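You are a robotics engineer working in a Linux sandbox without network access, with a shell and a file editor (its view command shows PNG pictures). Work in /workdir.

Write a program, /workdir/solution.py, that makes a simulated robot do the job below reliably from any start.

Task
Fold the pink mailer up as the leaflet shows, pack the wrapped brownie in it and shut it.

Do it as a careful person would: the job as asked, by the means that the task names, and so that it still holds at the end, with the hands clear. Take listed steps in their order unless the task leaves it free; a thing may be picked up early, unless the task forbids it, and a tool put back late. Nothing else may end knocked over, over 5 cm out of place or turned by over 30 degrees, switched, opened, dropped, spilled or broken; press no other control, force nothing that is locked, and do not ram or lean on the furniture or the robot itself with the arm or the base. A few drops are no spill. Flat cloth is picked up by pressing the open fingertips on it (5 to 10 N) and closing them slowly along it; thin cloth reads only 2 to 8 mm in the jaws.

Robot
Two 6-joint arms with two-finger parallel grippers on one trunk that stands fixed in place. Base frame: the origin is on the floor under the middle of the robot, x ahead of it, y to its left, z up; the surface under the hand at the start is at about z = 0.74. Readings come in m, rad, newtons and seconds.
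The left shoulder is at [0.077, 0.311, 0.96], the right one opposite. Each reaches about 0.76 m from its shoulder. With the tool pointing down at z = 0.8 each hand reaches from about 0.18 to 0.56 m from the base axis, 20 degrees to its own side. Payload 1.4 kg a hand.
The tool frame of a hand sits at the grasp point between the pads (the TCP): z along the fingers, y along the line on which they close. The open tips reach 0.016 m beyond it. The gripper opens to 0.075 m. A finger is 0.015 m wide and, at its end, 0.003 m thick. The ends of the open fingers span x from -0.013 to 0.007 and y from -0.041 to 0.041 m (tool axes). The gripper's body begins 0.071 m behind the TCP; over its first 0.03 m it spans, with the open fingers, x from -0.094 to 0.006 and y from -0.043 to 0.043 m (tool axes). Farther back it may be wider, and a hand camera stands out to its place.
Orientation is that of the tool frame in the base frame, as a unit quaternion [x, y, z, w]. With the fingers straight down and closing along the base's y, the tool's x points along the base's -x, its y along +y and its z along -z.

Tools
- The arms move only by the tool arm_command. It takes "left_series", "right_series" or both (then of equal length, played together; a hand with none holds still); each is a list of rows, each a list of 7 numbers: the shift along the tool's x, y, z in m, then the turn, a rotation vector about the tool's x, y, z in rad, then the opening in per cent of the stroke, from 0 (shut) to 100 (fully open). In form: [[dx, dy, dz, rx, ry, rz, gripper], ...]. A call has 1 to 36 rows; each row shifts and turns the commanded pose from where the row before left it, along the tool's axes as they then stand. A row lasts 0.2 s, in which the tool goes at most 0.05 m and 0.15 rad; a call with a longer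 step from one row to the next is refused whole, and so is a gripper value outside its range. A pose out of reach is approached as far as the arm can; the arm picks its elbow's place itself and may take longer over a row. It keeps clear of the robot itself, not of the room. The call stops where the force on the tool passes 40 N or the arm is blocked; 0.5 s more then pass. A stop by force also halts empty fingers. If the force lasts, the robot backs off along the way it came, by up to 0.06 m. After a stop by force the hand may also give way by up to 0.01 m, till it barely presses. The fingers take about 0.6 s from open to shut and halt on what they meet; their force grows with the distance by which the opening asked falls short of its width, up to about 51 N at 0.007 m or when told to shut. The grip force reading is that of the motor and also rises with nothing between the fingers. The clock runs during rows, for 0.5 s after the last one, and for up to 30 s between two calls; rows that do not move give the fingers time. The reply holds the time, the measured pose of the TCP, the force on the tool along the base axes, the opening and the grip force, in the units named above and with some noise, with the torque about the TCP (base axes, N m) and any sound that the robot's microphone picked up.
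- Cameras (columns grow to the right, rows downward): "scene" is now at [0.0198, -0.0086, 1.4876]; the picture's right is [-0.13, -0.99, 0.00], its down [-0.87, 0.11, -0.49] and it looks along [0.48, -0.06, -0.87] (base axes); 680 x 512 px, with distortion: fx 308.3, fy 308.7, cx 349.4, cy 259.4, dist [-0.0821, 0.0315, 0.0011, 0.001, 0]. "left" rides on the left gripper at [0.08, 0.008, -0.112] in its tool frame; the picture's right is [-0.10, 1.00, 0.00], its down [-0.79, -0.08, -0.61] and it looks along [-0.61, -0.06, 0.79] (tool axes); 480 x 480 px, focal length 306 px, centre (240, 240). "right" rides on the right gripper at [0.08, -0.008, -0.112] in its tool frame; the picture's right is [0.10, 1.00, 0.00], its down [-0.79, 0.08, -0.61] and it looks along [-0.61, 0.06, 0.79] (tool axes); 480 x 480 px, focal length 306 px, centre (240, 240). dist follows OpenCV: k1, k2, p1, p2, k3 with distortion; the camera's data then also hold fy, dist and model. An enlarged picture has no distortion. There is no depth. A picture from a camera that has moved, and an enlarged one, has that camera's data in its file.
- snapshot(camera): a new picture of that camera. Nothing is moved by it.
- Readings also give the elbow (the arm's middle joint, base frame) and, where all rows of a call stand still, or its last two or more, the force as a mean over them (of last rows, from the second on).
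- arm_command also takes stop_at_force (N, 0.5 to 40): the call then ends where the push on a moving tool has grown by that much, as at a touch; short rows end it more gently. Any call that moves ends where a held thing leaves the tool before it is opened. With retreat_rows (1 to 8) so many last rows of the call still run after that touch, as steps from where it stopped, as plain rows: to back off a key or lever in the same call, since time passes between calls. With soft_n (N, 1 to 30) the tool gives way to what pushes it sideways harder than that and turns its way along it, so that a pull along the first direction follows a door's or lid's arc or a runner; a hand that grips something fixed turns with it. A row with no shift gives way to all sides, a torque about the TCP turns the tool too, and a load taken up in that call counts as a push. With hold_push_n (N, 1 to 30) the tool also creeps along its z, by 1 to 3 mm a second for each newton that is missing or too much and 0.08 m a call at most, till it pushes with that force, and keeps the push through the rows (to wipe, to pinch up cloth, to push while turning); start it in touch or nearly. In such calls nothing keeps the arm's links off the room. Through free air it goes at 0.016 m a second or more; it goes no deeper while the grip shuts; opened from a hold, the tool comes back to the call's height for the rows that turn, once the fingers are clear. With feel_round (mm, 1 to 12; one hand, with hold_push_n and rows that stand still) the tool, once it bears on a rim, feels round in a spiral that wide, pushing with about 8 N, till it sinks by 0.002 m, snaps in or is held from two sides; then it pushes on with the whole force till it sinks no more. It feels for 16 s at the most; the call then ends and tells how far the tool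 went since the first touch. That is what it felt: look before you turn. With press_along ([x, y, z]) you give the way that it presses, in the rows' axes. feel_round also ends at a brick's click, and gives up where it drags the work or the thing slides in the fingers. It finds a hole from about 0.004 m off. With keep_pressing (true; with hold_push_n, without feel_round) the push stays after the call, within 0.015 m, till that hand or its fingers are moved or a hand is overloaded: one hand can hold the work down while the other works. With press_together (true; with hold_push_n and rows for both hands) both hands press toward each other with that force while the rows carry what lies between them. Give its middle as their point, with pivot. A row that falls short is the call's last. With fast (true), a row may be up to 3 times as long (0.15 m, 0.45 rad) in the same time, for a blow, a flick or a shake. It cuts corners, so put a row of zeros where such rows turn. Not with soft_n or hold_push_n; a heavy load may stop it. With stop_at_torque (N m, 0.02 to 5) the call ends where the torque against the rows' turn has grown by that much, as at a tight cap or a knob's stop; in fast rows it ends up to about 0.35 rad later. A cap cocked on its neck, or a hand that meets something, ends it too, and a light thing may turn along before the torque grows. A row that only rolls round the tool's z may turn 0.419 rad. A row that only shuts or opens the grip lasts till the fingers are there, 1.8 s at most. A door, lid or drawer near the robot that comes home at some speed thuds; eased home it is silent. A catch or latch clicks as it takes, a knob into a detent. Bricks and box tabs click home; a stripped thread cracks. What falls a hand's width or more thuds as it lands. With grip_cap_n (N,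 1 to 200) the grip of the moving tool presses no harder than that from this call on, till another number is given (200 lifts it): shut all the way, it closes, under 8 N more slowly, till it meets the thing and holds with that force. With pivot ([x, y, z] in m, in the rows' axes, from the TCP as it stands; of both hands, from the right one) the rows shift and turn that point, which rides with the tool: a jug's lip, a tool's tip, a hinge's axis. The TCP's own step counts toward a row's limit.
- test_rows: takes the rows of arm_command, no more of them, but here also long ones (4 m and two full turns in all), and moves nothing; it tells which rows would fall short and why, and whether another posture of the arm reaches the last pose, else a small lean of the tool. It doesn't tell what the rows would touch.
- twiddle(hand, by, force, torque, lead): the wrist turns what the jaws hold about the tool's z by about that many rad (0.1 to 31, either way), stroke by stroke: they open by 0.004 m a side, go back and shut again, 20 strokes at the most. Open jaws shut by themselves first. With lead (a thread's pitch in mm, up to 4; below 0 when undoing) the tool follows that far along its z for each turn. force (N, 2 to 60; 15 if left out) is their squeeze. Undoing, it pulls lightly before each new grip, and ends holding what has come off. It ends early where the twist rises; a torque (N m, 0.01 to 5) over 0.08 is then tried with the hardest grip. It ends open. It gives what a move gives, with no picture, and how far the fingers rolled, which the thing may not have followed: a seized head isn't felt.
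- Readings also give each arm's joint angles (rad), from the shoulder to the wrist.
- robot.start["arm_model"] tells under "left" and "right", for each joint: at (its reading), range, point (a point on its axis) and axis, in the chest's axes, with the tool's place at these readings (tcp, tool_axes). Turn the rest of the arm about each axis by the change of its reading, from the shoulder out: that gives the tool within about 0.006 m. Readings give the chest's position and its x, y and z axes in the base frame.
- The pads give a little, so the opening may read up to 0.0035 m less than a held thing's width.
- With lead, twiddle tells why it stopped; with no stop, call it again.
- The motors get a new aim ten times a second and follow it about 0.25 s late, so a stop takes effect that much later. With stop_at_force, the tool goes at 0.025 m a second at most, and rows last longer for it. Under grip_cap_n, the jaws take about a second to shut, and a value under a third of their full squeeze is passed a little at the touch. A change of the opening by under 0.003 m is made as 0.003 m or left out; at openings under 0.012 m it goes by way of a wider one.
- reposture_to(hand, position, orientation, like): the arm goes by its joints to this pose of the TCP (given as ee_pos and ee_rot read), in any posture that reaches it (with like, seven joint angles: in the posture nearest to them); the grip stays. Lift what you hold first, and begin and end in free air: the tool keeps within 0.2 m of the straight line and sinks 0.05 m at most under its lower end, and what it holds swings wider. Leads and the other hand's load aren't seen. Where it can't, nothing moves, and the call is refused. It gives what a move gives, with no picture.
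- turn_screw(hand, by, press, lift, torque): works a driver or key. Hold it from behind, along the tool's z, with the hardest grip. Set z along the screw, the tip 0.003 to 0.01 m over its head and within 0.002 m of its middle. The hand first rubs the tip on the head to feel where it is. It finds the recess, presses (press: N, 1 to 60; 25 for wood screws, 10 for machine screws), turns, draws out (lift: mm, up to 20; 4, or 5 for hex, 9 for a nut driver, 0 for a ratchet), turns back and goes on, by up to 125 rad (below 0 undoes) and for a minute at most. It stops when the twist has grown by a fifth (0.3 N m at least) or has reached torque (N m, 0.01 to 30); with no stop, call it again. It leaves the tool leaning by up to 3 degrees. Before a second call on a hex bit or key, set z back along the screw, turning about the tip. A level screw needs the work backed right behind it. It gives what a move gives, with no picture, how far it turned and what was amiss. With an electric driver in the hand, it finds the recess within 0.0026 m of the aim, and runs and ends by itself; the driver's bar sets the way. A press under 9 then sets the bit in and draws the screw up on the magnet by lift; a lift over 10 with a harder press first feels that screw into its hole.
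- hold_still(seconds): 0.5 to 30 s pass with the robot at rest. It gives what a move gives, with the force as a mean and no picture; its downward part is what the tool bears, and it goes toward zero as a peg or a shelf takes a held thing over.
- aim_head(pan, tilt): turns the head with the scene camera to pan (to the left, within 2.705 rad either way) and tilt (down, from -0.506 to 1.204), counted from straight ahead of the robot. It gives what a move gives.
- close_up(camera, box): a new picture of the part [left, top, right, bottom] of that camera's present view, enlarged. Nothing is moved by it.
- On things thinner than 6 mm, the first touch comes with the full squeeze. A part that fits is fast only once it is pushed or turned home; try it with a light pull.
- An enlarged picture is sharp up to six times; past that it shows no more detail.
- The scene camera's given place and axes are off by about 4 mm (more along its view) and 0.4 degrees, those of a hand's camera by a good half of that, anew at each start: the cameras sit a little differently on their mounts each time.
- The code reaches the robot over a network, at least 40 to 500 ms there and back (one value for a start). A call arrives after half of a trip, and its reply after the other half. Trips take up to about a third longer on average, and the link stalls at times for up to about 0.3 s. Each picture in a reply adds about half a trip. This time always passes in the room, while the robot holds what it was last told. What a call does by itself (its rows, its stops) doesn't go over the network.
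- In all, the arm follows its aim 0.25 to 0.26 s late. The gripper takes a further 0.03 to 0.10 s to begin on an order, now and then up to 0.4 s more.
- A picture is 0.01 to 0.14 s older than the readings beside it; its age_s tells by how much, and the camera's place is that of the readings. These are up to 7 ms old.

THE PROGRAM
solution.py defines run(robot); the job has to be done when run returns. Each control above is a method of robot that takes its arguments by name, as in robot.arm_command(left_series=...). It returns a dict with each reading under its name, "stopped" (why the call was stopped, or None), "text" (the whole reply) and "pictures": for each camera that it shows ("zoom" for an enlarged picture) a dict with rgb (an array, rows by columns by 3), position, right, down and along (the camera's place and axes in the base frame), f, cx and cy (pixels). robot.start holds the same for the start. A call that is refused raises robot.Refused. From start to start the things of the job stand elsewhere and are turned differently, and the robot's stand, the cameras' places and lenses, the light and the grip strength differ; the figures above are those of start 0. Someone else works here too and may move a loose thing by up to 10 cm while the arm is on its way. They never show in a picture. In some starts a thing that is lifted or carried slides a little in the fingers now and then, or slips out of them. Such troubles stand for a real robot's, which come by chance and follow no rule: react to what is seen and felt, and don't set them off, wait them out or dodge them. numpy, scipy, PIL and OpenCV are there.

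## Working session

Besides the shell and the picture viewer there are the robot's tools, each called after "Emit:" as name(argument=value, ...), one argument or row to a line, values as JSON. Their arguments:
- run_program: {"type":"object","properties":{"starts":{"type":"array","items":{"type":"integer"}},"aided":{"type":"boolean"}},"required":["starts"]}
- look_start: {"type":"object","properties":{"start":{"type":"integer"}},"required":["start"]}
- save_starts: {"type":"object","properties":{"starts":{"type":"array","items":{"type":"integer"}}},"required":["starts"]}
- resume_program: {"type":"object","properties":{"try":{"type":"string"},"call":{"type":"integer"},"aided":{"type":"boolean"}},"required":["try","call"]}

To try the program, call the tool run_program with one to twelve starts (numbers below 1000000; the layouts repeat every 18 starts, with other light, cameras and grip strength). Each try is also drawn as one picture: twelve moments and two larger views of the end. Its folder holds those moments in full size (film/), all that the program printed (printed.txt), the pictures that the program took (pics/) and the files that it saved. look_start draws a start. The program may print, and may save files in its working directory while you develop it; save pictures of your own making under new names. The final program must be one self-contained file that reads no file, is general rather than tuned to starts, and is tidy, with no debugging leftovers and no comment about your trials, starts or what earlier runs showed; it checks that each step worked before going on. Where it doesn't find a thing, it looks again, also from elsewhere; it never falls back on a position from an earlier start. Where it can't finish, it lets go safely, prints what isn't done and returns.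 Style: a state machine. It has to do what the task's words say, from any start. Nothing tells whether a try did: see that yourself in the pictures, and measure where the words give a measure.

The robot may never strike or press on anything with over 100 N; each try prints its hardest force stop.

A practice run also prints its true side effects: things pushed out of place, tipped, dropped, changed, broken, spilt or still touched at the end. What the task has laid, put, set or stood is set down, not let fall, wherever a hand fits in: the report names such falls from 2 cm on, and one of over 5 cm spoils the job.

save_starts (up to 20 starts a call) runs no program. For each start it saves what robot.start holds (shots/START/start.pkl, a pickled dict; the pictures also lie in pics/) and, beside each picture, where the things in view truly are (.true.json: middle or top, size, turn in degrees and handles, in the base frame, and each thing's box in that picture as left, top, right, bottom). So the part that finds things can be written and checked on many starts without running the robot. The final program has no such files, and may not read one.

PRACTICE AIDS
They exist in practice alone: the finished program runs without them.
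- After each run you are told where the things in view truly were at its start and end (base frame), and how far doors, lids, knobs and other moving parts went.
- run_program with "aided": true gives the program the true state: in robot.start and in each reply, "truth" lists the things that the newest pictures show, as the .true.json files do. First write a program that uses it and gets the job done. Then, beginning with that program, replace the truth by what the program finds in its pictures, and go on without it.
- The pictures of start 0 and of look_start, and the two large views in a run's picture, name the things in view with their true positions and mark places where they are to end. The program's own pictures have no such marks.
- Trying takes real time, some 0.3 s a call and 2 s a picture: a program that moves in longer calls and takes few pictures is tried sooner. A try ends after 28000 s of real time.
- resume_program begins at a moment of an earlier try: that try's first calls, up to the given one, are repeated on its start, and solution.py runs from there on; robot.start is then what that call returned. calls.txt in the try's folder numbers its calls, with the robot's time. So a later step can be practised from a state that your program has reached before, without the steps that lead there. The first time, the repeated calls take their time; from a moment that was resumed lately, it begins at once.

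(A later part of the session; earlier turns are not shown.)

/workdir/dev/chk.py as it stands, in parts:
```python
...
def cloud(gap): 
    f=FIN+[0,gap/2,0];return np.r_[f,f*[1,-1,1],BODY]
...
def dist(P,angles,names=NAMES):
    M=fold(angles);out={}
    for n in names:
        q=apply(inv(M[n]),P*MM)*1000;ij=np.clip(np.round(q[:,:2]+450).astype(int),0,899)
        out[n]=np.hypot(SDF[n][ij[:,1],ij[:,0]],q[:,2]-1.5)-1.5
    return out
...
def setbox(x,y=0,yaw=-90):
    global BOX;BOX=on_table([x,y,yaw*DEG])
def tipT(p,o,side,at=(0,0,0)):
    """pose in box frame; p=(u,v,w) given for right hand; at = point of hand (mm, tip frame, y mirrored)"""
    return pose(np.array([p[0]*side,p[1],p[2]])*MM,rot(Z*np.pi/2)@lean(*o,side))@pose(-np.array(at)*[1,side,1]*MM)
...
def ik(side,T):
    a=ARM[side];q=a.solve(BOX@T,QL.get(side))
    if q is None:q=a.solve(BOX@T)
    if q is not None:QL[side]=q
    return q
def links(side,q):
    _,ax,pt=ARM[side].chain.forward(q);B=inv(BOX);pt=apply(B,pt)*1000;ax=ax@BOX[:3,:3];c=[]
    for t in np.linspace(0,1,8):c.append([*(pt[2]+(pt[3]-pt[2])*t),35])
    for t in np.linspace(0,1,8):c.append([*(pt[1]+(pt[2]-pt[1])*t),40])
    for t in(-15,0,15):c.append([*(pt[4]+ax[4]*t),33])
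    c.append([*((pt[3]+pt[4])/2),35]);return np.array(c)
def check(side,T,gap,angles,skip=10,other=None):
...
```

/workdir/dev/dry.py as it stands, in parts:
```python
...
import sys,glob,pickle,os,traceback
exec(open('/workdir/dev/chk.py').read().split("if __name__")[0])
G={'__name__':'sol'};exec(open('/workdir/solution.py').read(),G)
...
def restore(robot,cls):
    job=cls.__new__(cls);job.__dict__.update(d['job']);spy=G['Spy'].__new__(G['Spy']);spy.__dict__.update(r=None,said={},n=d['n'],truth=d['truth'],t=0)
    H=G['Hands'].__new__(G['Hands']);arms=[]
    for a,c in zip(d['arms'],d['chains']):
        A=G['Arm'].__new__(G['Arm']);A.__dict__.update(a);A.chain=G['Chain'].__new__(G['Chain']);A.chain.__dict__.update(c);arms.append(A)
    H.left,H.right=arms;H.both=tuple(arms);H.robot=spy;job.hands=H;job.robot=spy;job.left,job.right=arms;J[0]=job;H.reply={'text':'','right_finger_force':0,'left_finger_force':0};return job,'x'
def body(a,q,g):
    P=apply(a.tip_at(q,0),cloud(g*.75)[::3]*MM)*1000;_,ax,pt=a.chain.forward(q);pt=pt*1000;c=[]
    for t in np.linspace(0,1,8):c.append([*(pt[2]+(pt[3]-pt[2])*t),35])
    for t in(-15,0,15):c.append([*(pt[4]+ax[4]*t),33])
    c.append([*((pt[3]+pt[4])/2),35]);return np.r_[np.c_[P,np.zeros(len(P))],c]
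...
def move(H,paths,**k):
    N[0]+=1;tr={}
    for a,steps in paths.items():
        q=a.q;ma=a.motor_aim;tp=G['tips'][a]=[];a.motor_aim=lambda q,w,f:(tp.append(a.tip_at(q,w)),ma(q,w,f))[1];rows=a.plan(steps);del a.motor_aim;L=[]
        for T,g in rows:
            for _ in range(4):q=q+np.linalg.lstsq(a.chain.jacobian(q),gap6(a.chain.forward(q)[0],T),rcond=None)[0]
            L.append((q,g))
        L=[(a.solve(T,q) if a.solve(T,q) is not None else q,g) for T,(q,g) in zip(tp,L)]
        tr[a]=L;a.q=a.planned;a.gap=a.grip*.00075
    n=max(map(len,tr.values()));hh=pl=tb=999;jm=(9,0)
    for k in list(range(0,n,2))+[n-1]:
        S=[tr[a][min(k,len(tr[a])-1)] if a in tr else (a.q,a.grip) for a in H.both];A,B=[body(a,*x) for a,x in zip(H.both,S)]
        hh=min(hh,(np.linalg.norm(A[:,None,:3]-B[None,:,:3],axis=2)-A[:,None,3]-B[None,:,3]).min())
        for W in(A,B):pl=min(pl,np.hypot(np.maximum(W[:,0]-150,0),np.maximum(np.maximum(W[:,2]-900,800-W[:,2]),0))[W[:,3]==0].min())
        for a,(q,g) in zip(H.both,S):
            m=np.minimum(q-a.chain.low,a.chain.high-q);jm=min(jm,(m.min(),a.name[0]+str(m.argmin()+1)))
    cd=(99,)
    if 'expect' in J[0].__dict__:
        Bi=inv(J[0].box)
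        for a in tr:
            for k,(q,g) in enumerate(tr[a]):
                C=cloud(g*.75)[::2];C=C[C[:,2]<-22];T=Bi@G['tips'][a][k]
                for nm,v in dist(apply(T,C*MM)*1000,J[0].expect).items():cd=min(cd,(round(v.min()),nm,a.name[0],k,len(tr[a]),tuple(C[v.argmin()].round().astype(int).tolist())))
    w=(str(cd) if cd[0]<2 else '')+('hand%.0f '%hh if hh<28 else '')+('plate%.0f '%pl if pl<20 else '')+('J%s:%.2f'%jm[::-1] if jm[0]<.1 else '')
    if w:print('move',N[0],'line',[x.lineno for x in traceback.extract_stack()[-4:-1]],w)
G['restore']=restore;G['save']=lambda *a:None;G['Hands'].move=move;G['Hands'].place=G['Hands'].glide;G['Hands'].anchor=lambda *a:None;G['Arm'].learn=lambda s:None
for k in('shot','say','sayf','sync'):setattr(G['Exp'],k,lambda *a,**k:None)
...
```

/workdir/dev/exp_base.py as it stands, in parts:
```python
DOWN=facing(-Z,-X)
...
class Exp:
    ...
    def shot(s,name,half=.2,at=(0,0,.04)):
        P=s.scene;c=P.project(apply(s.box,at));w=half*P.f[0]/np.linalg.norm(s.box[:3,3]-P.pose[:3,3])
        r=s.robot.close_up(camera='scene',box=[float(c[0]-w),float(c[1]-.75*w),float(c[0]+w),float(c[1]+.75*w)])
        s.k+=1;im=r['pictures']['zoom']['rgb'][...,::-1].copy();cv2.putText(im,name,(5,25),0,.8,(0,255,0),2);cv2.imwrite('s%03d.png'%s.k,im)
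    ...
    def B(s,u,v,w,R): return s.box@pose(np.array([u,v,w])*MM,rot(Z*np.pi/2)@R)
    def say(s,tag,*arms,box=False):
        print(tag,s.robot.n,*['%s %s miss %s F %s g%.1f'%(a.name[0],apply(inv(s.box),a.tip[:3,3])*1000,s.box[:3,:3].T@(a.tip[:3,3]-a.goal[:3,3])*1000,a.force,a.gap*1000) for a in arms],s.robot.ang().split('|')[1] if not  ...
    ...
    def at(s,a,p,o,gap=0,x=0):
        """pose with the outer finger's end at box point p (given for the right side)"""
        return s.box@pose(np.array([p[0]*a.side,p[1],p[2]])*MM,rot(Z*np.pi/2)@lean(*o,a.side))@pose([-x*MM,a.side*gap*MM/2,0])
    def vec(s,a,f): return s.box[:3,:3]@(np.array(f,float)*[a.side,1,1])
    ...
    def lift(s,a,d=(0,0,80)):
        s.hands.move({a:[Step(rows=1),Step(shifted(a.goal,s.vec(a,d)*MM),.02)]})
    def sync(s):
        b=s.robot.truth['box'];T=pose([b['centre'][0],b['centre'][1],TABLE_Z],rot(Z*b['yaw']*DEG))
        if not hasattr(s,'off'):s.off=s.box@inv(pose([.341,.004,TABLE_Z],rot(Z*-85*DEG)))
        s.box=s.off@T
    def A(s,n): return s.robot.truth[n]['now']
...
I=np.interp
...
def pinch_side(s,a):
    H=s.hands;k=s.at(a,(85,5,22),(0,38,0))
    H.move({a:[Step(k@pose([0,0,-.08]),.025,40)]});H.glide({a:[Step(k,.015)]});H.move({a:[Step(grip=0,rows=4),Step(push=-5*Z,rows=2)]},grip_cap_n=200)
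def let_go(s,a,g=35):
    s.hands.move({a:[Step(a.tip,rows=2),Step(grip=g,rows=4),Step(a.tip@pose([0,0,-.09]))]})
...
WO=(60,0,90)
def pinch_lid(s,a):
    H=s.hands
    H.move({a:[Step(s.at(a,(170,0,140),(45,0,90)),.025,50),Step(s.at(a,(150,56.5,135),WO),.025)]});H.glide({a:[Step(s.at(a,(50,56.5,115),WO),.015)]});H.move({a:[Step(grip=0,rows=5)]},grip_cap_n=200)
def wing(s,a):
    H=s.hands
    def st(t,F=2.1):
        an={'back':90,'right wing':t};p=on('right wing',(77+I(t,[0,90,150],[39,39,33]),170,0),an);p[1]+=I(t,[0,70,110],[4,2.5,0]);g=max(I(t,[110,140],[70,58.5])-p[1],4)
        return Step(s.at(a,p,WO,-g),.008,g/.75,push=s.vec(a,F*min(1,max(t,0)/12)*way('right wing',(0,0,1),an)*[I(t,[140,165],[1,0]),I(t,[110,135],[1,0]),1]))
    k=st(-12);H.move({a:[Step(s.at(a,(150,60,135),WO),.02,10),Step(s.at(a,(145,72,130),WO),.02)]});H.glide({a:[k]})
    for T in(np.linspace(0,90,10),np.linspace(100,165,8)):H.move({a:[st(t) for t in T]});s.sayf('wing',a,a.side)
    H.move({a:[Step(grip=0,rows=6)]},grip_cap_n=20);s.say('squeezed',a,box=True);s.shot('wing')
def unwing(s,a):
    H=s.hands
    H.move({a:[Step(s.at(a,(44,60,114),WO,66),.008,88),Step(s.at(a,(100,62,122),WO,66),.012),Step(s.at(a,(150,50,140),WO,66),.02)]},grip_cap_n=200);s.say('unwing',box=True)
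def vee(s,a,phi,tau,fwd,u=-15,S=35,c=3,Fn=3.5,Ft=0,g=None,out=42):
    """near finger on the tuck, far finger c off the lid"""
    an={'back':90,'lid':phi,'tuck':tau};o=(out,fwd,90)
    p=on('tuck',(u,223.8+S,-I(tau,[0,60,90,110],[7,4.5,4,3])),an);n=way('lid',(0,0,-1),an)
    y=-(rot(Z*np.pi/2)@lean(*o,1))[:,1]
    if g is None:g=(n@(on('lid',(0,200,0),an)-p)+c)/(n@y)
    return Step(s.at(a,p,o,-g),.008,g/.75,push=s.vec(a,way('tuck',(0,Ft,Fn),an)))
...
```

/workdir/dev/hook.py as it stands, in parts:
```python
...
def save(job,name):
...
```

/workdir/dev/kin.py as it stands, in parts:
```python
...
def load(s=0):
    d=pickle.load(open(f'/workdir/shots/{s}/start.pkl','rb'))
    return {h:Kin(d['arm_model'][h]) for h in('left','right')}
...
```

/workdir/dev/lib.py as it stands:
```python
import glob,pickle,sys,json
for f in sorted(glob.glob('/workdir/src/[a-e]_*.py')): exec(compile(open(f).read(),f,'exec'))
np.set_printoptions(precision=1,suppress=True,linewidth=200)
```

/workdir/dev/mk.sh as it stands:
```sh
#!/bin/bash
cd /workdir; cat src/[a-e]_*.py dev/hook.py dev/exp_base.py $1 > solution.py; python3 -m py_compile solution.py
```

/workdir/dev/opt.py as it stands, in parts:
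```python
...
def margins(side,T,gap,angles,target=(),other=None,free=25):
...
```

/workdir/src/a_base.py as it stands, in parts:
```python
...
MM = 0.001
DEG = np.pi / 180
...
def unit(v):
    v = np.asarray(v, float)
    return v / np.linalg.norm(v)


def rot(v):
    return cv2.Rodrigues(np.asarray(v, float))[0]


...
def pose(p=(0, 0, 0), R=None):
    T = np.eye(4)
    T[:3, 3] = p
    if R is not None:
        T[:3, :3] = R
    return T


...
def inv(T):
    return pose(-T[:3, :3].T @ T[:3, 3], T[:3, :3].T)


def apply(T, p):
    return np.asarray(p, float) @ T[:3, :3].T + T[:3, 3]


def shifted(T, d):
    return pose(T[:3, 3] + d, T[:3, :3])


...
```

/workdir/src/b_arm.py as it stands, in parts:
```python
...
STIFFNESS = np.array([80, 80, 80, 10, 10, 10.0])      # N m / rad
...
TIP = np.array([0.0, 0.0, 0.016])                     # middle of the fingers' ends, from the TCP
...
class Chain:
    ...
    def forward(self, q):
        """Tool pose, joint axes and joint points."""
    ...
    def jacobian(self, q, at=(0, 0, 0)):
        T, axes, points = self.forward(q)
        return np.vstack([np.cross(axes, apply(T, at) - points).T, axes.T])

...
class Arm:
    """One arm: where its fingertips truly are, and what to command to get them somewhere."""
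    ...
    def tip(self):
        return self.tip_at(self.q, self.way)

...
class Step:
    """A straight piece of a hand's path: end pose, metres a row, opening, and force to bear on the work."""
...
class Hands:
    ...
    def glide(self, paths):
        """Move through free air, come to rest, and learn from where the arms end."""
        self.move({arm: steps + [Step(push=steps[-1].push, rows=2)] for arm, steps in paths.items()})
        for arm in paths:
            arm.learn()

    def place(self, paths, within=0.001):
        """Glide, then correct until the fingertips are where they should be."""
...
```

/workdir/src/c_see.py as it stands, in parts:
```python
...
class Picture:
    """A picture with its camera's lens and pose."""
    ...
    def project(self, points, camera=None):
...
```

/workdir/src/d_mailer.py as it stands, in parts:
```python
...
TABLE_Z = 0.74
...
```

View /workdir/view/a.png

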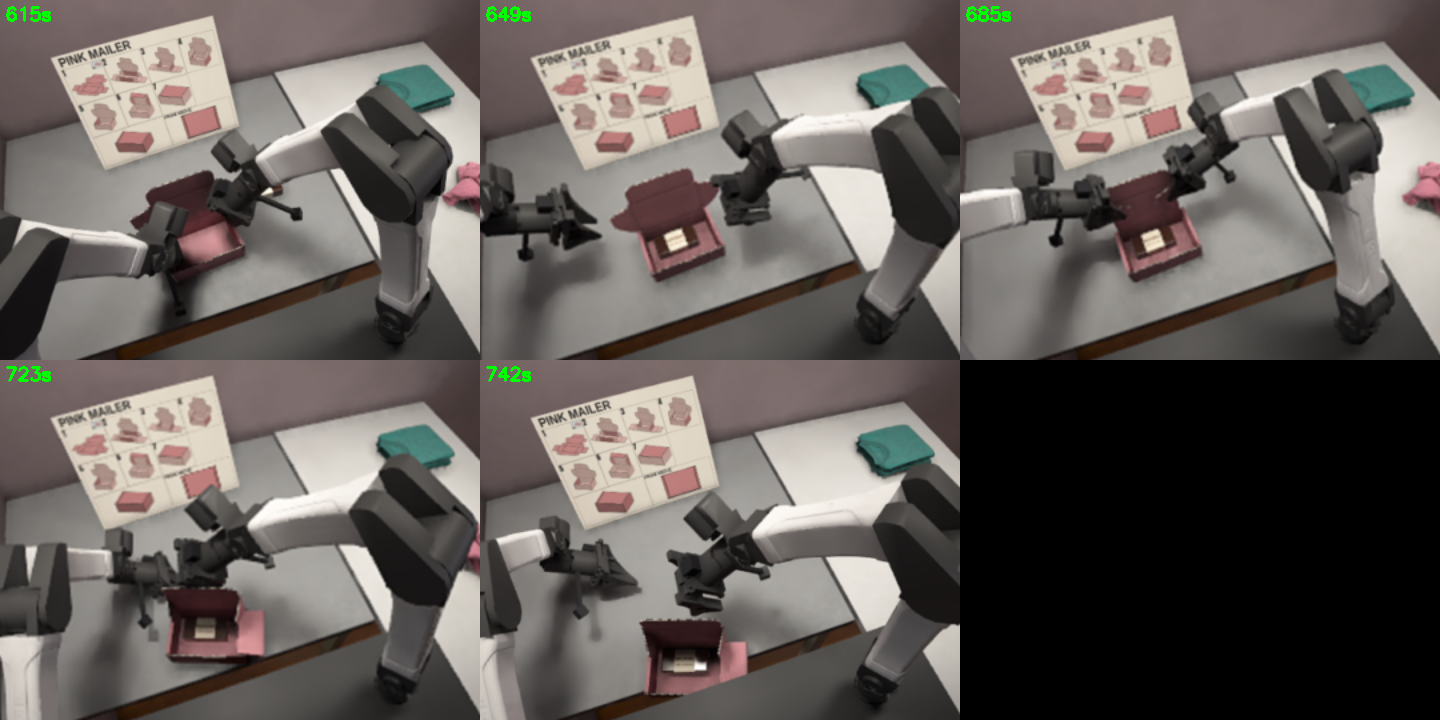

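```bash
cd /workdir && cat > dev/t.py <<'EOF'
exec(open('/workdir/dev/opt.py').read())
import json
ims=[]
for run,pic,ck in (('047_start5','336_zoom','tuck_277'),('047_start5','341_zoom','stop_285')):
    pass
import glob
for k in (5,0,3):
    st=pickle.load(open('/workdir/shots/%d/start.pkl'%k,'rb'));p=Picture(st['pictures']['scene']);im=cv2.resize(p.rgb[...,::-1],None,fx=4,fy=4,interpolation=cv2.INTER_CUBIC)
    for n in('left','right'):
        a=Arm(n,st);T,ax,pt=a.chain.forward(a.q)
        if k==5:print(n,'J5 axis',ax[4].round(2),'tool frame: J4',(apply(inv(T),pt[3])*1000).round(),'J5',(apply(inv(T),pt[4])*1000).round(),'J6',(apply(inv(T),pt[5])*1000).round())
        for t in range(-90,91,30):
            c=p.project(pt[4]+ax[4]*t*MM)*4+1.5;cv2.circle(im,tuple(np.int32(c).tolist()),4,(0,0,255) if t>0 else (255,0,0) if t<0 else (0,255,0),-1)
        for t in range(-60,61,30):
            c=p.project(pt[3]+ax[3]*t*MM)*4+1.5;cv2.circle(im,tuple(np.int32(c).tolist()),4,(0,255,255),-1)
        c=np.int32(p.project(pt[4])*4);x,y=np.clip(c-240,0,[2720-480,2048-480]);ims.append(im[y:y+480,x:x+480])
cv2.imwrite('/workdir/view/a.png',np.vstack([np.hstack(ims[:3]),np.hstack(ims[3:])]))
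EOF
python3 dev/t.py
```

```text
left J5 axis [ 0.8 -0.6  0. ] tool frame: J4 [ -45.    1. -240.] J5 [ -77.  -21. -166.] J6 [ -44.   -0. -131.]
right J5 axis [-0.7  0.7 -0. ] tool frame: J4 [ -44.   -0. -240.] J5 [ -73.  -27. -166.] J6 [ -44.   -0. -131.]
```

View /workdir/view/a.png

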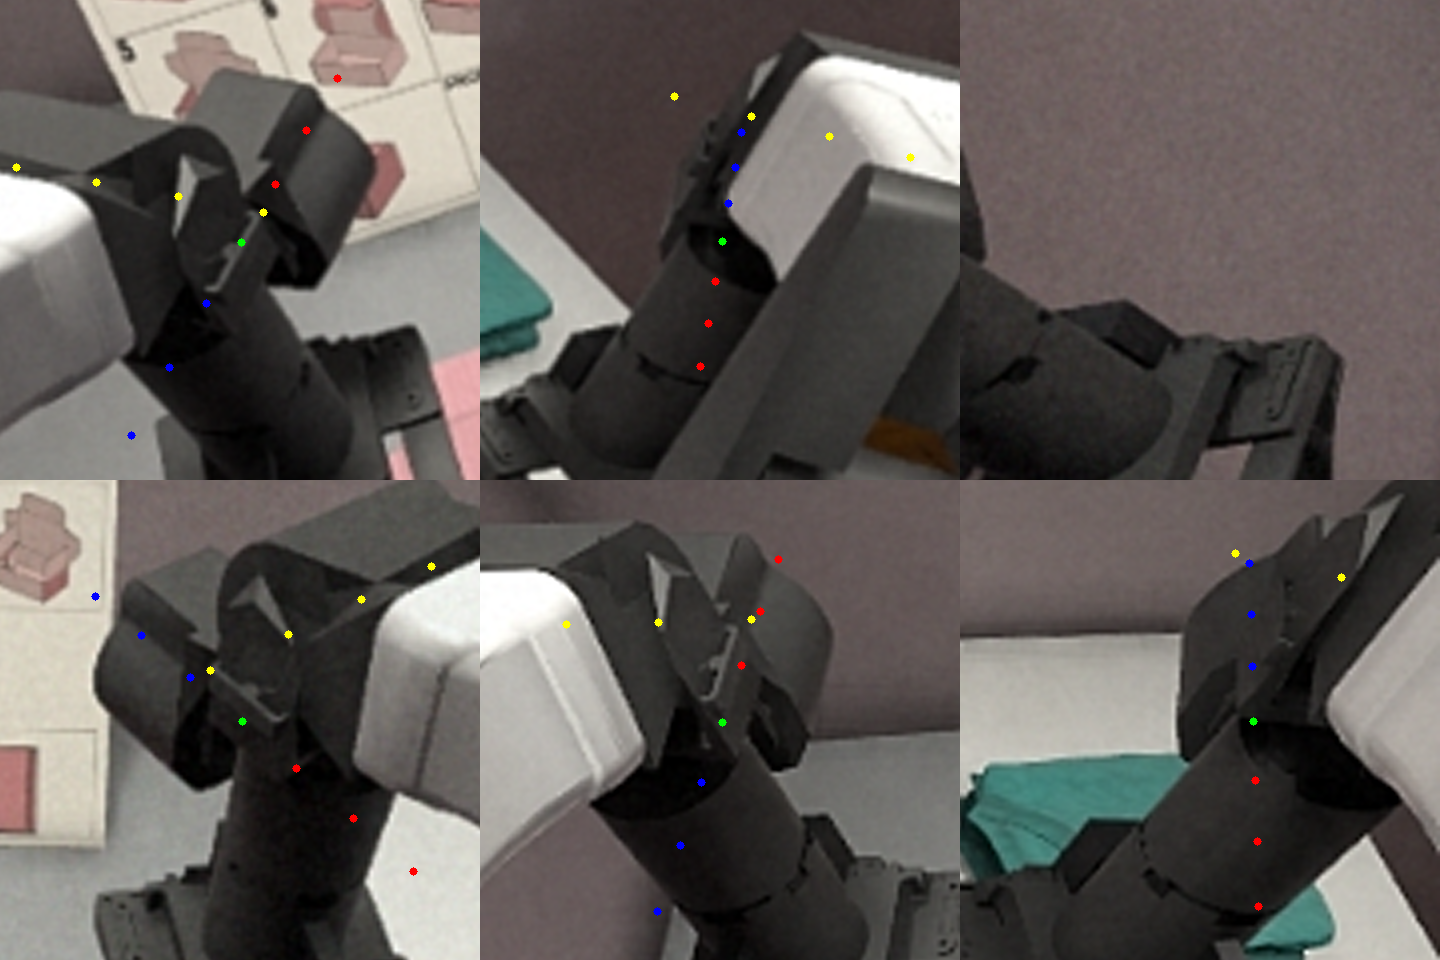

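```bash
cd /workdir && python3 - <<'EOF'
t=open('dev/chk.py').read()
t=t.replace("for t in(-15,0,15):c.append([*(pt[4]+ax[4]*t),33])","for t in(0,18,34):c.append([*(pt[4]-side*ax[4]*t),33])")
open('dev/chk.py','w').write(t)
t=open('dev/dry.py').read()
t=t.replace("for t in(-15,0,15):c.append([*(pt[4]+ax[4]*t),33])","for t in(0,18,34):c.append([*(pt[4]-a.side*ax[4]*t),33])")
t=t.replace("""                for nm,v in dist(apply(T,C*MM)*1000,J[0].expect).items():cd=min(cd,(round(v.min()),nm,a.name[0],k,len(tr[a]),tuple(C[v.argmin()].round().astype(int).tolist())))
""","""                for nm,v in dist(apply(T,C*MM)*1000,J[0].expect).items():cd=min(cd,(round(v.min()),nm,a.name[0],k,len(tr[a]),tuple(C[v.argmin()].round().astype(int).tolist())))
                Lk=body(a,q,g)[-12:];Lk[:,:3]=apply(T@inv(a.chain.forward(q)[0]@pose(TIP)),Lk[:,:3]*MM)*1000
                for nm,v in dist(Lk[:,:3],J[0].expect).items():cd=min(cd,(round((v-Lk[:,3]).min()-5),nm,a.name[0],k,len(tr[a]),('link',)))
""")
open('dev/dry.py','w').write(t)
EOF
cat > dev/t.py <<'EOF'
exec(open('/workdir/dev/opt.py').read())
BOXED={'front':89,'back':90,**{s+' '+n:v for s in('left','right') for n,v in(('front ear',90),('back ear',90),('outer',90),('top',81),('inner',99))}}
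for yaw in(-90,-80,-100,-110):
  setbox(.39,0,yaw)
  for u,v,out in[(8,-3,28),(8,-15,28),(8,-15,40),(0,-15,48),(8,-15,0),(0,-15,15)]:
    for w in(13,80):
      T=tipT((u,v,w),(out,0,90),1);q=ik(1,T)
      if q is None:print('noik');continue
      Lk=links(1,q);lk=min((x-Lk[:,3]).min() for x in dist(Lk[:,:3],BOXED).values())
      print(yaw,u,v,out,w,'link %.0f'%lk,Lk[-2].round(),check(1,T,59,BOXED))
EOF
python3 dev/t.py
```

```text
-90 8 -3 28 13 link -31 [ 13.  53. 217.  33.] J5:1.15 lid:1@72 front:4@59 back:7@59 tab20 link-31
-90 8 -3 28 80 link 26 [ 13.  53. 284.  33.] J4:0.97 lid:1@78 tuck:1@72 tab87
-90 8 -15 28 13 link -18 [ 12.  40. 217.  33.] J5:1.16 front:-1@40 tab20 link-18
-90 8 -15 28 80 link 30 [ 12.  40. 284.  33.] J4:1.00  tab87
-90 8 -15 40 13 link -19 [ 55.  41. 212.  33.] J5:0.97 front:-1@40 tab18 link-19
-90 8 -15 40 80 link 24 [ 55.  41. 279.  33.] J5:0.97  tab85
-90 0 -15 48 13 link -17 [ 73.  39. 205.  33.] J5:0.85 front:-1@37 Rinner:12@93 Rtop:12@93 tab16 link-17
-90 0 -15 48 80 link 22 [ 73.  39. 272.  33.] J5:0.85  tab83
-90 8 -15 0 13 link -7 [-90.  35. 195.  33.] J4:0.65 front:-1@36 tab24 link-7
-90 8 -15 0 80 link 21 [-90.  35. 262.  33.] J4:0.45  tab90
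-90 0 -15 15 13 link -16 [-45.  38. 214.  33.] J4:0.95 front:-1@36 tab22 link-16
-90 0 -15 15 80 link 28 [-45.  38. 281.  33.] J4:0.74  tab89
-80 8 -3 28 13 link -30 [ 23.  61. 211.  33.] J6:1.00 lid:1@72 front:4@59 back:7@59 tab20 link-30
-80 8 -3 28 80 link 20 [ 23.  61. 278.  33.] J4:0.86 lid:1@78 tuck:1@72 tab87
-80 8 -15 28 13 link -27 [ 23.  49. 212.  33.] J6:1.01 front:-1@40 tab20 link-27
-80 8 -15 28 80 link 24 [ 23.  49. 279.  33.] J4:0.89  tab87
-80 8 -15 40 13 link -28 [ 65.  50. 203.  33.] J5:0.90 front:-1@40 tab18 link-28
-80 8 -15 40 80 link 16 [ 65.  50. 270.  33.] J5:0.90  tab85
-80 0 -15 48 13 link -21 [ 83.  50. 194.  33.] J5:0.76 front:-1@37 Rinner:12@93 Rtop:12@93 tab16 link-21
-80 0 -15 48 80 link 13 [ 83.  50. 261.  33.] J5:0.76  tab83 link13
-80 8 -15 0 13 link -19 [-80.  44. 195.  33.] J4:0.67 front:-1@36 tab24 link-19
-80 8 -15 0 80 link 14 [-80.  44. 262.  33.] J4:0.47  tab90 link14
-80 0 -15 15 13 link -24 [-35.  46. 211.  33.] J4:0.91 front:-1@36 tab22 link-24
-80 0 -15 15 80 link 23 [-35.  46. 278.  33.] J4:0.70  tab89
-100 8 -3 28 13 link -21 [  4.  43. 222.  33.] J3:1.20 lid:1@72 front:4@59 back:7@59 tab20 link-21
-100 8 -3 28 80 link 31 [  4.  43. 289.  33.] J4:1.07 lid:1@78 tuck:1@72 tab87
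-100 8 -15 28 13 link -8 [  3.  30. 222.  33.] J3:1.16 front:-1@40 tab20 link-8
-100 8 -15 28 80 link 37 [  3.  30. 289.  33.] J4:1.09  tab87
-100 8 -15 40 13 link -7 [ 47.  29. 219.  33.] J3:0.96 front:-1@40 tab18 link-7
-100 8 -15 40 80 link 32 [ 47.  29. 286.  33.] J3:1.02  tab85
-100 0 -15 48 13 link -5 [ 66.  27. 212.  33.] J3:0.87 front:-1@37 Rinner:12@93 Rtop:12@93 tab16 link-5
-100 0 -15 48 80 link 30 [ 66.  27. 279.  33.] J3:0.92  tab83
-100 8 -15 0 13 link 5 [-97.  26. 195.  33.] J4:0.62 front:-1@36 tab24 link5
-100 8 -15 0 80 link 28 [-97.  26. 262.  33.] J4:0.43  tab90
-100 0 -15 15 13 link -6 [-53.  28. 216.  33.] J4:0.99 front:-1@36 tab22 link-6
-100 0 -15 15 80 link 34 [-53.  28. 283.  33.] J4:0.78  tab89
-110 8 -3 28 13 link -9 [ -3.  32. 225.  33.] J3:1.15 lid:1@72 front:4@59 back:7@59 tab20 link-9
-110 8 -3 28 80 link 36 [ -3.  32. 292.  33.] J4:1.14 lid:1@78 tuck:1@72 tab87
-110 8 -15 28 13 link 4 [ -3.  18. 225.  33.] J3:1.12 front:-1@40 tab20 link4
-110 8 -15 28 80 link 44 [ -3.  18. 292.  33.] J4:1.16  tab87
-110 8 -15 40 13 link 5 [ 41.  17. 223.  33.] J3:0.90 front:-1@40 tab18 link5
-110 8 -15 40 80 link 40 [ 41.  17. 290.  33.] J3:0.96  tab85
-110 0 -15 48 13 link 7 [ 61.  15. 218.  33.] J3:0.80 front:-1@37 Rinner:12@93 Rtop:12@93 tab16 link7
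-110 0 -15 48 80 link 38 [ 61.  15. 285.  33.] J3:0.84  tab83
-110 8 -15 0 13 link 16 [-103.   15.  195.   33.] J4:0.60 front:-1@36 tab24
-110 8 -15 0 80 link 35 [-103.   15.  262.   33.] J4:0.41  tab90
-110 0 -15 15 13 link 5 [-59.  17. 218.  33.] J4:1.01 front:-1@36 tab22 link5
-110 0 -15 15 80 link 41 [-59.  17. 285.  33.] J4:0.80  tab89
```

```bash
cd /workdir && cat > dev/t.py <<'EOF'
exec(open('/workdir/dev/opt.py').read())
BOXED={'front':89,'back':90,**{s+' '+n:v for s in('left','right') for n,v in(('front ear',90),('back ear',90),('outer',90),('top',81),('inner',99))}}
for yaw in(-90,-100,-110):
  setbox(.39,0,yaw);res=[]
  for u,v,out,f in itertools.product((-5,10),(-4,0,4,8,12),(0,10,25,40),(4,8,12,16)):
      T=tipT((u,v,14+26*np.sin(f*DEG)+3),(out,f,90),1);m=margins(1,T,60,BOXED);m.pop('floor',0)
      res.append((round(min(m.values())),u,v,out,f,[(k,round(x)) for k,x in sorted(m.items(),key=lambda kv:kv[1])[:3]]))
  print(yaw,*sorted(res)[::-1][:5],sep='\n')
EOF
python3 dev/t.py
```

```text
-90
(6, 10, 12, 0, 16, [('front', 6), ('left wing', 8), ('lid', 8)])
(6, 10, 8, 0, 12, [('left wing', 6), ('lid', 6), ('front', 6)])
(6, -5, 12, 10, 16, [('front', 6), ('left wing', 8), ('lid', 8)])
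(6, -5, 12, 0, 16, [('front', 6), ('left top', 6), ('left inner', 7)])
(6, -5, 8, 0, 12, [('left wing', 6), ('lid', 6), ('front', 6)])
-100
(6, 10, 12, 0, 16, [('front', 6), ('left wing', 8), ('lid', 8)])
(6, 10, 8, 10, 12, [('front', 6), ('lid', 6), ('left wing', 10)])
(6, 10, 8, 0, 12, [('left wing', 6), ('lid', 6), ('front', 6)])
(6, -5, 12, 10, 16, [('front', 6), ('left wing', 8), ('lid', 8)])
(6, -5, 12, 0, 16, [('front', 6), ('left top', 6), ('left inner', 7)])
-110
(6, 10, 12, 0, 16, [('front', 6), ('left wing', 8), ('lid', 8)])
(6, 10, 8, 10, 12, [('front', 6), ('lid', 6), ('left wing', 10)])
(6, 10, 8, 0, 12, [('left wing', 6), ('lid', 6), ('front', 6)])
(6, -5, 12, 10, 16, [('front', 6), ('left wing', 8), ('lid', 8)])
(6, -5, 12, 0, 16, [('front', 6), ('left top', 6), ('left inner', 7)])
```

```bash
cd /workdir && cat >> dev/exp_base.py <<'EOF'
def stiff(a,n):
    J=a.chain.jacobian(a.q,TIP)[:3].T@n;return 1/(J*J/STIFFNESS).sum()
def sweep(s,a,step,groups,F,Fmax,lag=2.5,tag='sweep',more=lambda v,F:{}):
    """step(v,F) bears on the card with F; F follows what the card needs"""
    H=s.hands
    for G in groups:
        H.move({a:[step(v,F) for v in G],**more(G[-1],F)})
        for k in range(4):
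            n=unit(step(G[-1],F+1).push-step(G[-1],F).push);m=(a.goal[:3,3]-a.tip[:3,3])@n
            s.say('%s %.0f F%.1f m%.1f'%(tag,G[-1],F,m*1000),a)
            F=float(np.clip(F+.7*stiff(a,n)*m,.5,Fmax))
            if m<lag*MM or F>=Fmax and k:break
            H.move({a:[step(G[-1],F)]*2})
    return F
def press_strip(s,a,u=81,v=0):
    H=s.hands;o=(8,15,90)
    H.move({a:[Step(s.at(a,(u,v,90),o),grip=12,rows=4)]});H.place({a:[Step(s.at(a,(u,v,68),o),.01)]})
    H.move({a:[Step(s.at(a,(u,v,62),o),.003),Step(push=-9*Z,rows=4)]});s.say('press',a);s.lift(a,(10,0,40))
def pack(s):
    H=s.hands;a=s.right;b=s.robot.truth['brownie'];B=s.off@pose([*b['centre'][:2],TABLE_Z],rot(Z*(b['yaw']%180)*DEG)@DOWN)
    o=(12,16,90);k=shifted(B@pose([.004,0,0],rot(-Y*12*DEG)),.011*Z);e=s.at(a,(4,12,21),o)
    H.move({a:[Step(s.at(a,(230,-10,110),o),.025,100),Step(k@pose([0,0,-.06]),.025)]});H.glide({a:[Step(k,.015)]});H.move({a:[Step(grip=50,rows=8)]},grip_cap_n=4);print('gap',a.gap)
    H.move({a:[Step(shifted(k,.02*Z-.02*Y),.012),Step(s.at(a,(215,-20,50),o),.02),Step(s.at(a,(170,-15,95),o),.02),Step(shifted(e,s.vec(a,(0,-19,70))*MM),.02)]});H.place({a:[Step(shifted(e,s.vec(a,(0,-1,4))*MM),.01)]});s.say('low',a,box=True);s.shot('low')
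    H.move({a:[Step(e,.003,rows=2),Step(grip=79,rows=5),Step(shifted(e,s.vec(a,(0,-19,70))*MM),.015),Step(s.at(a,(150,-30,110),(20,10,90)),.025)]});print(apply(inv(s.box)@s.off,s.robot.truth['brownie']['centre'])*1000)
def fold_tuck(s,a,b):
    H=s.hands
    k=vee(s,a,0,-15,2,Fn=0,g=30)
    H.move({a:[Step(s.at(a,(150,60,190),(50,3,90)),.025,40),Step(shifted(k.pose,s.vec(a,(120,0,-10))*MM),.02)]});H.glide({a:[k]})
    st=lambda t,F:vee(s,a,0,t,I(t,[0,112],[0,-6]),Fn=F*np.clip(t/12,0,1),g=None if t>85 else I(t,[0,85],[30,40]))
    return sweep(s,a,st,[(0,8,16,24),(32,40,48),(56,64,72),(80,88,96),(104,112)],4,10,tag='tuck',more=lambda t,F:{b:[Step(push=s.vec(b,(0,3*max(0,np.cos(t*DEG)),0)),rows=3)]})
EOF
cat > dev/e.py <<'EOF'
def run(robot):
    s,tag=restore(robot,Exp)
    L,R=s.left,s.right;H=s.hands;s.sync();s.expect=BOXED
    pinch_side(s,R);s.say('pinch',R);let_go(s,R,26);s.say('open');s.sync();press_strip(s,R)
    let_go(s,L);H.move({L:[Step(s.at(L,(200,-20,130),(30,15,60)),.025)]});s.sync()
    pack(s);s.say('in',box=True);s.sync();s.shot('in');save(s,'packed')
    pinch_lid(s,L);s.sync();H.move({R:[Step(s.at(R,(170,0,140),(45,0,90)),.025,10)]})
    del s.expect
    wing(s,R);H.move({L:[Step(grip=12,rows=3),Step(s.at(L,(140,57,135),WO),.02)]});wing(s,L);unwing(s,R);s.sync();save(s,'wings')
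    fold_tuck(s,R,L);s.shot('tuck',.25,(0,0,.1));save(s,'tuck')
EOF
sed -i "s/H.move({a:\[st(t) for t in T\]});s.sayf('wing',a,a.side)/H.move({a:[st(t) for t in T]})/" dev/exp_base.py
dev/mk.sh dev/e.py && python3 dev/dry.py sides
```

```text
move 2 line [803, 731, 308] hand18 
move 3 line [48, 803, 731] (-1, 'right front ear', 'r', 3, 6, (5, 0, -23))hand18 
move 4 line [48, 803, 733] (-1, 'right front ear', 'r', 0, 12, (5, 0, -23))hand18 
move 5 line [48, 803, 786] hand-0 
move 6 line [803, 786, 308] hand-0 
move 7 line [48, 803, 787] hand3 
move 8 line [803, 787, 648] hand4 
move 9 line [48, 804, 733] (-1, 'left front ear', 'l', 0, 12, (6, 3, -26))hand9 plate14 
move 10 line [48, 804] plate13 
move 16 line [48, 805, 793] (-1, 'tuck', 'r', 7, 20, ('link',))
move 19 line [48, 806, 744] (-1, 'left wing', 'l', 4, 5, (6, 0, -72))
move 39 line [809, 799, 776] hand27 
dry ok 39 moves
```

```bash
cd /workdir && python3 - <<'EOF'
t=open('dev/exp_base.py').read()
t=t.replace("def press_strip(s,a,u=81,v=0):\n    H=s.hands;o=(8,15,90)\n    H.move({a:[Step(s.at(a,(u,v,90),o),grip=12,rows=4)]});H.place({a:[Step(s.at(a,(u,v,68),o),.01)]})","def press_strip(s,a,u=83,v=0):\n    H=s.hands;o=(0,35,0)\n    H.move({a:[Step(s.at(a,(u,v-20,85),o),grip=0,rows=4)]});H.place({a:[Step(s.at(a,(u,v,70),o),.01)]})")
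t=t.replace("H.move({a:[Step(s.at(a,(u,v,62),o),.003),Step(push=-9*Z,rows=4)]});s.say('press',a);s.lift(a,(10,0,40))\ndef pack","H.move({a:[Step(s.at(a,(u,v,64),o),.003),Step(push=-9*Z,rows=4)]});s.say('press',a);s.lift(a,(20,-20,30))\ndef pack")
t=t.replace("o=(12,16,90);k=","o=(12,18,90);k=").replace("e=s.at(a,(4,12,21),o)","e=s.at(a,(4,14,22),o)").replace("(0,-19,70)","(0,-22,70)")
open('dev/exp_base.py','w').write(t)
EOF
dev/mk.sh dev/e.py && python3 dev/dry.py sides
```

```text
move 2 line [803, 731, 308] hand18 
move 3 line [48, 803, 731] (-1, 'right front ear', 'r', 3, 6, (5, 0, -23))hand18 
move 4 line [48, 803, 733] (-1, 'right front ear', 'r', 0, 12, (5, 0, -23))hand18 
move 9 line [48, 804, 733] (-1, 'left front ear', 'l', 0, 12, (6, 3, -26))plate14 
move 10 line [48, 804] plate13 
move 19 line [48, 806, 744] (-1, 'left wing', 'l', 4, 5, (6, 0, -72))
move 39 line [809, 799, 776] hand27 
dry ok 39 moves
```

Emit:
resume_program(
  try="045_start5",
  call=244,
  aided=true,
)

```text
start 5: the program ran to its end; ended at 742 s after 55 calls; force stops 0; side effects: mailer lid is still touched; mailer left dust is still touched; mailer flap is still touched; picture: runs/048_start5/film.png
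truly, at the start (base frame, m): pink mailer middle [0.341, 0.004, 0.741], turned -85.0 degrees; wrapped brownie middle [0.446, -0.252, 0.754], turned -179.0 degrees; pink mailer inside top [0.345, 0.005, 0.743], turned -85.0 degrees; pink mailer left outer wall middle [0.33, 0.121, 0.741], turned to -0.0 degrees (shut 90.0, open 0.0); pink mailer left wall top middle [0.327, 0.153, 0.741], turned to 0.0 degrees (shut 90.0, open 0.0); pink mailer left front ear middle [0.247, 0.106, 0.741], turned to -0.0 degrees (shut 90.0, open 0.0); pink mailer left inner wall middle [0.324, 0.185, 0.741], turned to 0.0 degrees (shut 90.0, open 0.0); pink mailer left back ear middle [0.415, 0.121, 0.741], turned to 0.0 degrees (shut 90.0, open 0.0); pink mailer front wall middle [0.256, -0.003, 0.741], turned to 0.0 degrees (shut 90.0, open 0.0); pink mailer back wall middle [0.426, 0.012, 0.741], turned to -0.0 degrees (shut 90.0, open 0.0); pink mailer left lid wing middle [0.501, 0.117, 0.741], turned to 0.0 degrees (shut 90.0, open 0.0); pink mailer lid middle [0.509, 0.02, 0.741], turned to -0.0 degrees (shut 90.0, open 0.0); pink mailer right outer wall middle [0.351, -0.113, 0.741], turned to -0.0 degrees (shut 90.0, open 0.0); pink mailer right front ear middle [0.267, -0.113, 0.741], turned to -0.0 degrees (shut 90.0, open 0.0); pink mailer right back ear middle [0.434, -0.098, 0.741], turned to 0.0 degrees (shut 90.0, open 0.0); pink mailer right wall top middle [0.354, -0.145, 0.741], turned to 0.0 degrees (shut 90.0, open 0.0)
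truly, at the end (base frame, m): pink mailer middle [0.385, -0.009, 0.741], turned -91.0 degrees; wrapped brownie middle [0.393, -0.013, 0.757], turned -95.0 degrees; pink mailer inside top [0.389, -0.01, 0.743], turned -91.0 degrees; pink mailer left lid wing middle [0.435, 0.046, 0.855], turned to 172.0 degrees (shut 90.0, open 0.0); pink mailer tuck flap middle [0.429, -0.01, 0.934], turned to 6.8 degrees (shut 90.0, open 0.0); pink mailer lid middle [0.437, -0.01, 0.854], turned to 2.0 degrees (shut 90.0, open 0.0); pink mailer left wall top middle [0.386, 0.076, 0.8], turned to 80.3 degrees (shut 90.0, open 0.0); pink mailer right lid wing middle [0.415, -0.082, 0.854], turned to 103.4 degrees (shut 90.0, open 0.0); pink mailer left inner wall middle [0.386, 0.072, 0.772], turned to 98.9 degrees (shut 90.0, open 0.0); pink mailer left outer wall middle [0.386, 0.079, 0.771], turned to 89.6 degrees (shut 90.0, open 0.0); pink mailer back wall middle [0.441, -0.01, 0.771], turned to 91.3 degrees (shut 90.0, open 0.0); pink mailer left front ear middle [0.353, 0.076, 0.77], turned to 89.5 degrees (shut 90.0, open 0.0); pink mailer front wall middle [0.327, -0.009, 0.77], turned to 87.4 degrees (shut 90.0, open 0.0); pink mailer right wall top middle [0.384, -0.095, 0.801], turned to 70.1 degrees (shut 90.0, open 0.0); pink mailer right inner wall middle [0.384, -0.089, 0.773], turned to 105.3 degrees (shut 90.0, open 0.0); pink mailer right outer wall middle [0.384, -0.098, 0.771], turned to 89.6 degrees (shut 90.0, open 0.0)
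truly, parts that move: pink mailer left outer wall turns from 90 (shut) to 0 (open) degrees: -0 at the start, -0 to 90.4 on the way, 89.6 at the end; pink mailer left wall top turns from 90 (shut) to 0 (open) degrees: 0 at the start, 0 to 80.5 on the way, 80.3 at the end; pink mailer left front ear turns from 90 (shut) to 0 (open) degrees: -0 at the start, -0 to 89.9 on the way, 89.5 at the end; pink mailer left inner wall turns from 90 (shut) to 0 (open) degrees: 0 at the start, 0 to 100.2 on the way, 98.9 at the end; pink mailer left back ear turns from 90 (shut) to 0 (open) degrees: 0 at the start, 0 to 89.9 on the way, 89.5 at the end; pink mailer front wall turns from 90 (shut) to 0 (open) degrees: 0 at the start, 0 to 88.2 on the way, 87.4 at the end; pink mailer back wall turns from 90 (shut) to 0 (open) degrees: -0 at the start, -0 to 91.3 on the way, 91.3 at the end; pink mailer left lid wing turns from 90 (shut) to 0 (open) degrees: 0 at the start, -1.9 to 172 on the way, 172 at the end
restored /workdir/state/sides_244_616.7_242955682.pkl 0.0130
pinch 247 r [86.8  2.2 21.3] miss [ 1.8 -2.8 -0.7] F [-6.  -3.3  7.6] g8.8  front=87.5 back=91.0 RFE=89.5? RBE=89.5? RO=89.9 RT=72.1 RI=108.1 LFE=89.8 LBE=89.8 LW=-1.9 LO=90.3 LT=80.4 LI=100.0
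open 248  RT=69.4
press 254 r [86.5 -3.1 62.8] miss [ 3.5 -3.1 -1.2] F [-0.8 -0.3 13.6] g0.0  
gap 0.0521
low 265 r [ 7.9  4.8 24.6] miss [ 3.9 -8.2 -1.4] F [-6.7 -7.5  0.9] g52.1 box [0.396, -0.003, 0.741] -86.0 0 | 
[ 4.5  7.7 17. ]
in 267 box [0.396, -0.003, 0.741] -86.0 0 | 
== ckpt packed call 268 t 676.2
squeezed 277 r [ 52.4  53.2 115.6] miss [6.9 0.7 0.6] F [-8.  -2.9  1.6] g5.9 box [0.396, -0.002, 0.742] -86.0 0 | RW=172.0
squeezed 284 l [-49.6  54.9 114.8] miss [-4.1  2.4 -0.2] F [-9.9  5.2  1.6] g7.0 box [0.397, 0.002, 0.741] -87.0 0 | LW=172.0
unwing 286 box [0.398, -0.004, 0.741] -83.0 0 | RW=103.4 RI=106.6
== ckpt wings call 286 t 719.4
tuck 24 F4.0 m-0.1 289 r [ -5.2  63.6 207.6] miss [10.1 -1.9  4. ] F [19.   5.6  4.9] g32.6  lid=2.9 tuck=7.5
tuck 48 F4.0 m14.1 290 r [ -5.   62.2 206.9] miss [10.5  9.5 10.4] F [17.7  3.3  6.2] g35.2  
tuck 48 F5.4 m13.1 291 r [ -5.1  61.1 206.4] miss [10.4  8.5  9.9] F [18.2  3.5  6.4] g35.0  
tuck 48 F6.6 m12.5 292 r [ -5.2  60.7 206.1] miss [10.4  8.   9.6] F [18.   3.9  7.6] g35.0  
tuck 48 F7.9 m12.0 293 r [ -5.1  60.1 205.9] miss [10.4  7.5  9.4] F [10.2  0.2  4.8] g35.0  
tuck 72 F9.0 m17.4 295 r [ -3.9  58.9 197.7] miss [11.9 14.7 13.5] F [16.6  2.3 10.6] g37.2  
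tuck 72 F10.0 m17.1 296 r [ -4.1  59.  197.3] miss [11.8 14.8 13.1] F [ 8.6 -0.3  9. ] g37.2  
tuck 96 F10.0 m-19.2 297 r [  2.3  60.8 151.7] miss [ 18.5  19.7 -17.3] F [ 3.7 -0.6  8. ] g39.6  
tuck 112 F7.0 m-19.4 298 r [  0.3  67.1 147.7] miss [ 16.7  25.5 -10.7] F [-1.8 -2.8  3.7] g39.6  
== ckpt tuck call 299 t 741.2
```

```bash
cd /workdir
cat >> dev/exp_base.py <<'EOF'
WO=(76,0,90)
def seat(s,a,cap,w=30):
    H=s.hands;o=(0,38,0);k=s.at(a,(85,5,w),o)
    H.move({a:[Step(k@pose([0,0,-.06]),.025,40)]});H.place({a:[Step(k,.015)]});H.move({a:[Step(grip=0,rows=6)]},grip_cap_n=cap);s.say('light',a)
    H.move({a:[Step(s.at(a,(85,5,w-10),o),.003,push=-1.5*cap*Z,rows=5),Step(push=-1.5*cap*Z,rows=2)]});s.say('drag',a)
    H.move({a:[Step(a.tip,rows=2),Step(grip=26,rows=4),Step(a.tip@pose([0,0,-.06]))]},grip_cap_n=200);s.say('open')
EOF
cat > dev/e.py <<'EOF'
def run(robot):
    s,tag=restore(robot,Exp)
    L,R=s.left,s.right;H=s.hands;s.sync()
    for cap in(5,10):
        seat(s,R,cap);s.sync()
        if s.A('right top')>75:break
    if s.A('right top')<79.5:press_strip(s,R)
    let_go(s,L);H.move({L:[Step(s.at(L,(200,-20,130),(30,15,60)),.025)]});s.sync()
    pack(s);s.sync();save(s,'packed');s.expect=BOXED
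    pinch_lid(s,L);s.sync();H.move({R:[Step(s.at(R,(170,0,140),(45,0,90)),.025,10)]})
    del s.expect
    wing(s,R);H.move({L:[Step(grip=12,rows=3),Step(s.at(L,(140,57,135),WO),.02)]});wing(s,L);unwing(s,R);s.sync();save(s,'wings')
    fold_tuck(s,R,L);s.shot('tuck',.25,(0,0,.1));save(s,'tuck')
EOF
dev/mk.sh dev/e.py && python3 dev/dry.py sides
cat > dev/t.py <<'EOF'
exec(open('/workdir/dev/opt.py').read())
BOXED={'front':89,'back':90,**{s+' '+n:v for s in('left','right') for n,v in(('front ear',90),('back ear',90),('outer',90),('top',81),('inner',99))}}
setbox(.39,0,-90)
for out in(60,70,76,80):
  T=tipT((48,56.5,113),(out,0,90),-1);Pt=apply(T,cloud(7)*MM)*1000
  print(out,[round(dist(Pt,{**BOXED,'tuck':t},['tuck'])['tuck'].min()) for t in(0,30,60,90,115)],check(-1,T,7,BOXED))
EOF
python3 dev/t.py
```

```text
move 2 line [810, 803, 308] hand21 
move 3 line [48, 810, 803] hand21 
move 4 line [48, 810, 804] hand18 
move 5 line [48, 810, 805] hand18 
move 6 line [48, 813, 733] hand8 plate14 
move 7 line [48, 813] hand8 plate13 
move 16 line [48, 815, 744] (-1, 'left wing', 'l', 4, 5, (-34, 0, -40))
60 [2, -1, -1, -1, -1] J5:0.56 Lwing:2@40 lid:2@15 tuck:2@40 tab86
70 [3, 0, -1, 0, -1] J5:0.39 Lwing:2@87 lid:2@15 tuck:3@40 tab59
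76 [7, 6, 5, 5, 4] J5:0.29 Lwing:2@40 lid:2@15 tuck:7@43 tab44
80 [10, 10, 9, 9, 7] J5:0.23 Lwing:2@40 lid:2@15 tuck:10@43 tab34Traceback (most recent call last):
  File "/workdir/dev/dry.py", line 48, in <module>
    G['run'](None);print('dry ok',N[0],'moves')
    ~~~~~~~~^^^^^^
  File "<string>", line 817, in run
  File "<string>", line 750, in wing
  File "/workdir/dev/dry.py", line 21, in move
    q=a.q;ma=a.motor_aim;tp=G['tips'][a]=[];a.motor_aim=lambda q,w,f:(tp.append(a.tip_at(q,w)),ma(q,w,f))[1];rows=a.plan(steps);del a.motor_aim;L=[]
                                                                                                                  ~~~~~~^^^^^^^
  File "<string>", line 214, in plan
sol.Trouble: the right hand cannot reach [ 0.5 -0.1  0.9]
```

```bash
cd /workdir && python3 - <<'EOF'
t=open('dev/exp_base.py').read()
t=t.replace("WO=(76,0,90)\n","")
t=t.replace("return Step(s.at(a,p,WO,-g),.008","return Step(s.at(a,p,(I(t,[60,150],[60,77]),0,90),-g),.008")
t=t.replace("Step(s.at(a,(44,60,114),WO,66),.008,88),Step(s.at(a,(100,62,122),WO,66),.012)","Step(s.at(a,(46,60,114),(75,0,90),66),.008,88),Step(s.at(a,(100,62,122),(68,0,90),66),.012)")
open('dev/exp_base.py','w').write(t)
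t=open('dev/e.py').read()
t=t.replace("    let_go(s,L);","    H.move({R:[Step(s.at(R,(200,-20,130),(30,15,60)),.025)]});let_go(s,L);")
open('dev/e.py','w').write(t)
EOF
dev/mk.sh dev/e.py && python3 dev/dry.py sides
```

```text
move 2 line [809, 802, 308] hand21 
move 3 line [48, 809, 802] hand21 
move 4 line [48, 809, 803] hand18 
move 5 line [48, 809, 804] hand18 
move 7 line [48, 812, 733] plate14 
move 8 line [48, 812] plate13 
move 17 line [48, 814, 744] (-1, 'left wing', 'l', 4, 5, (6, 0, -72))
dry ok 37 moves
```

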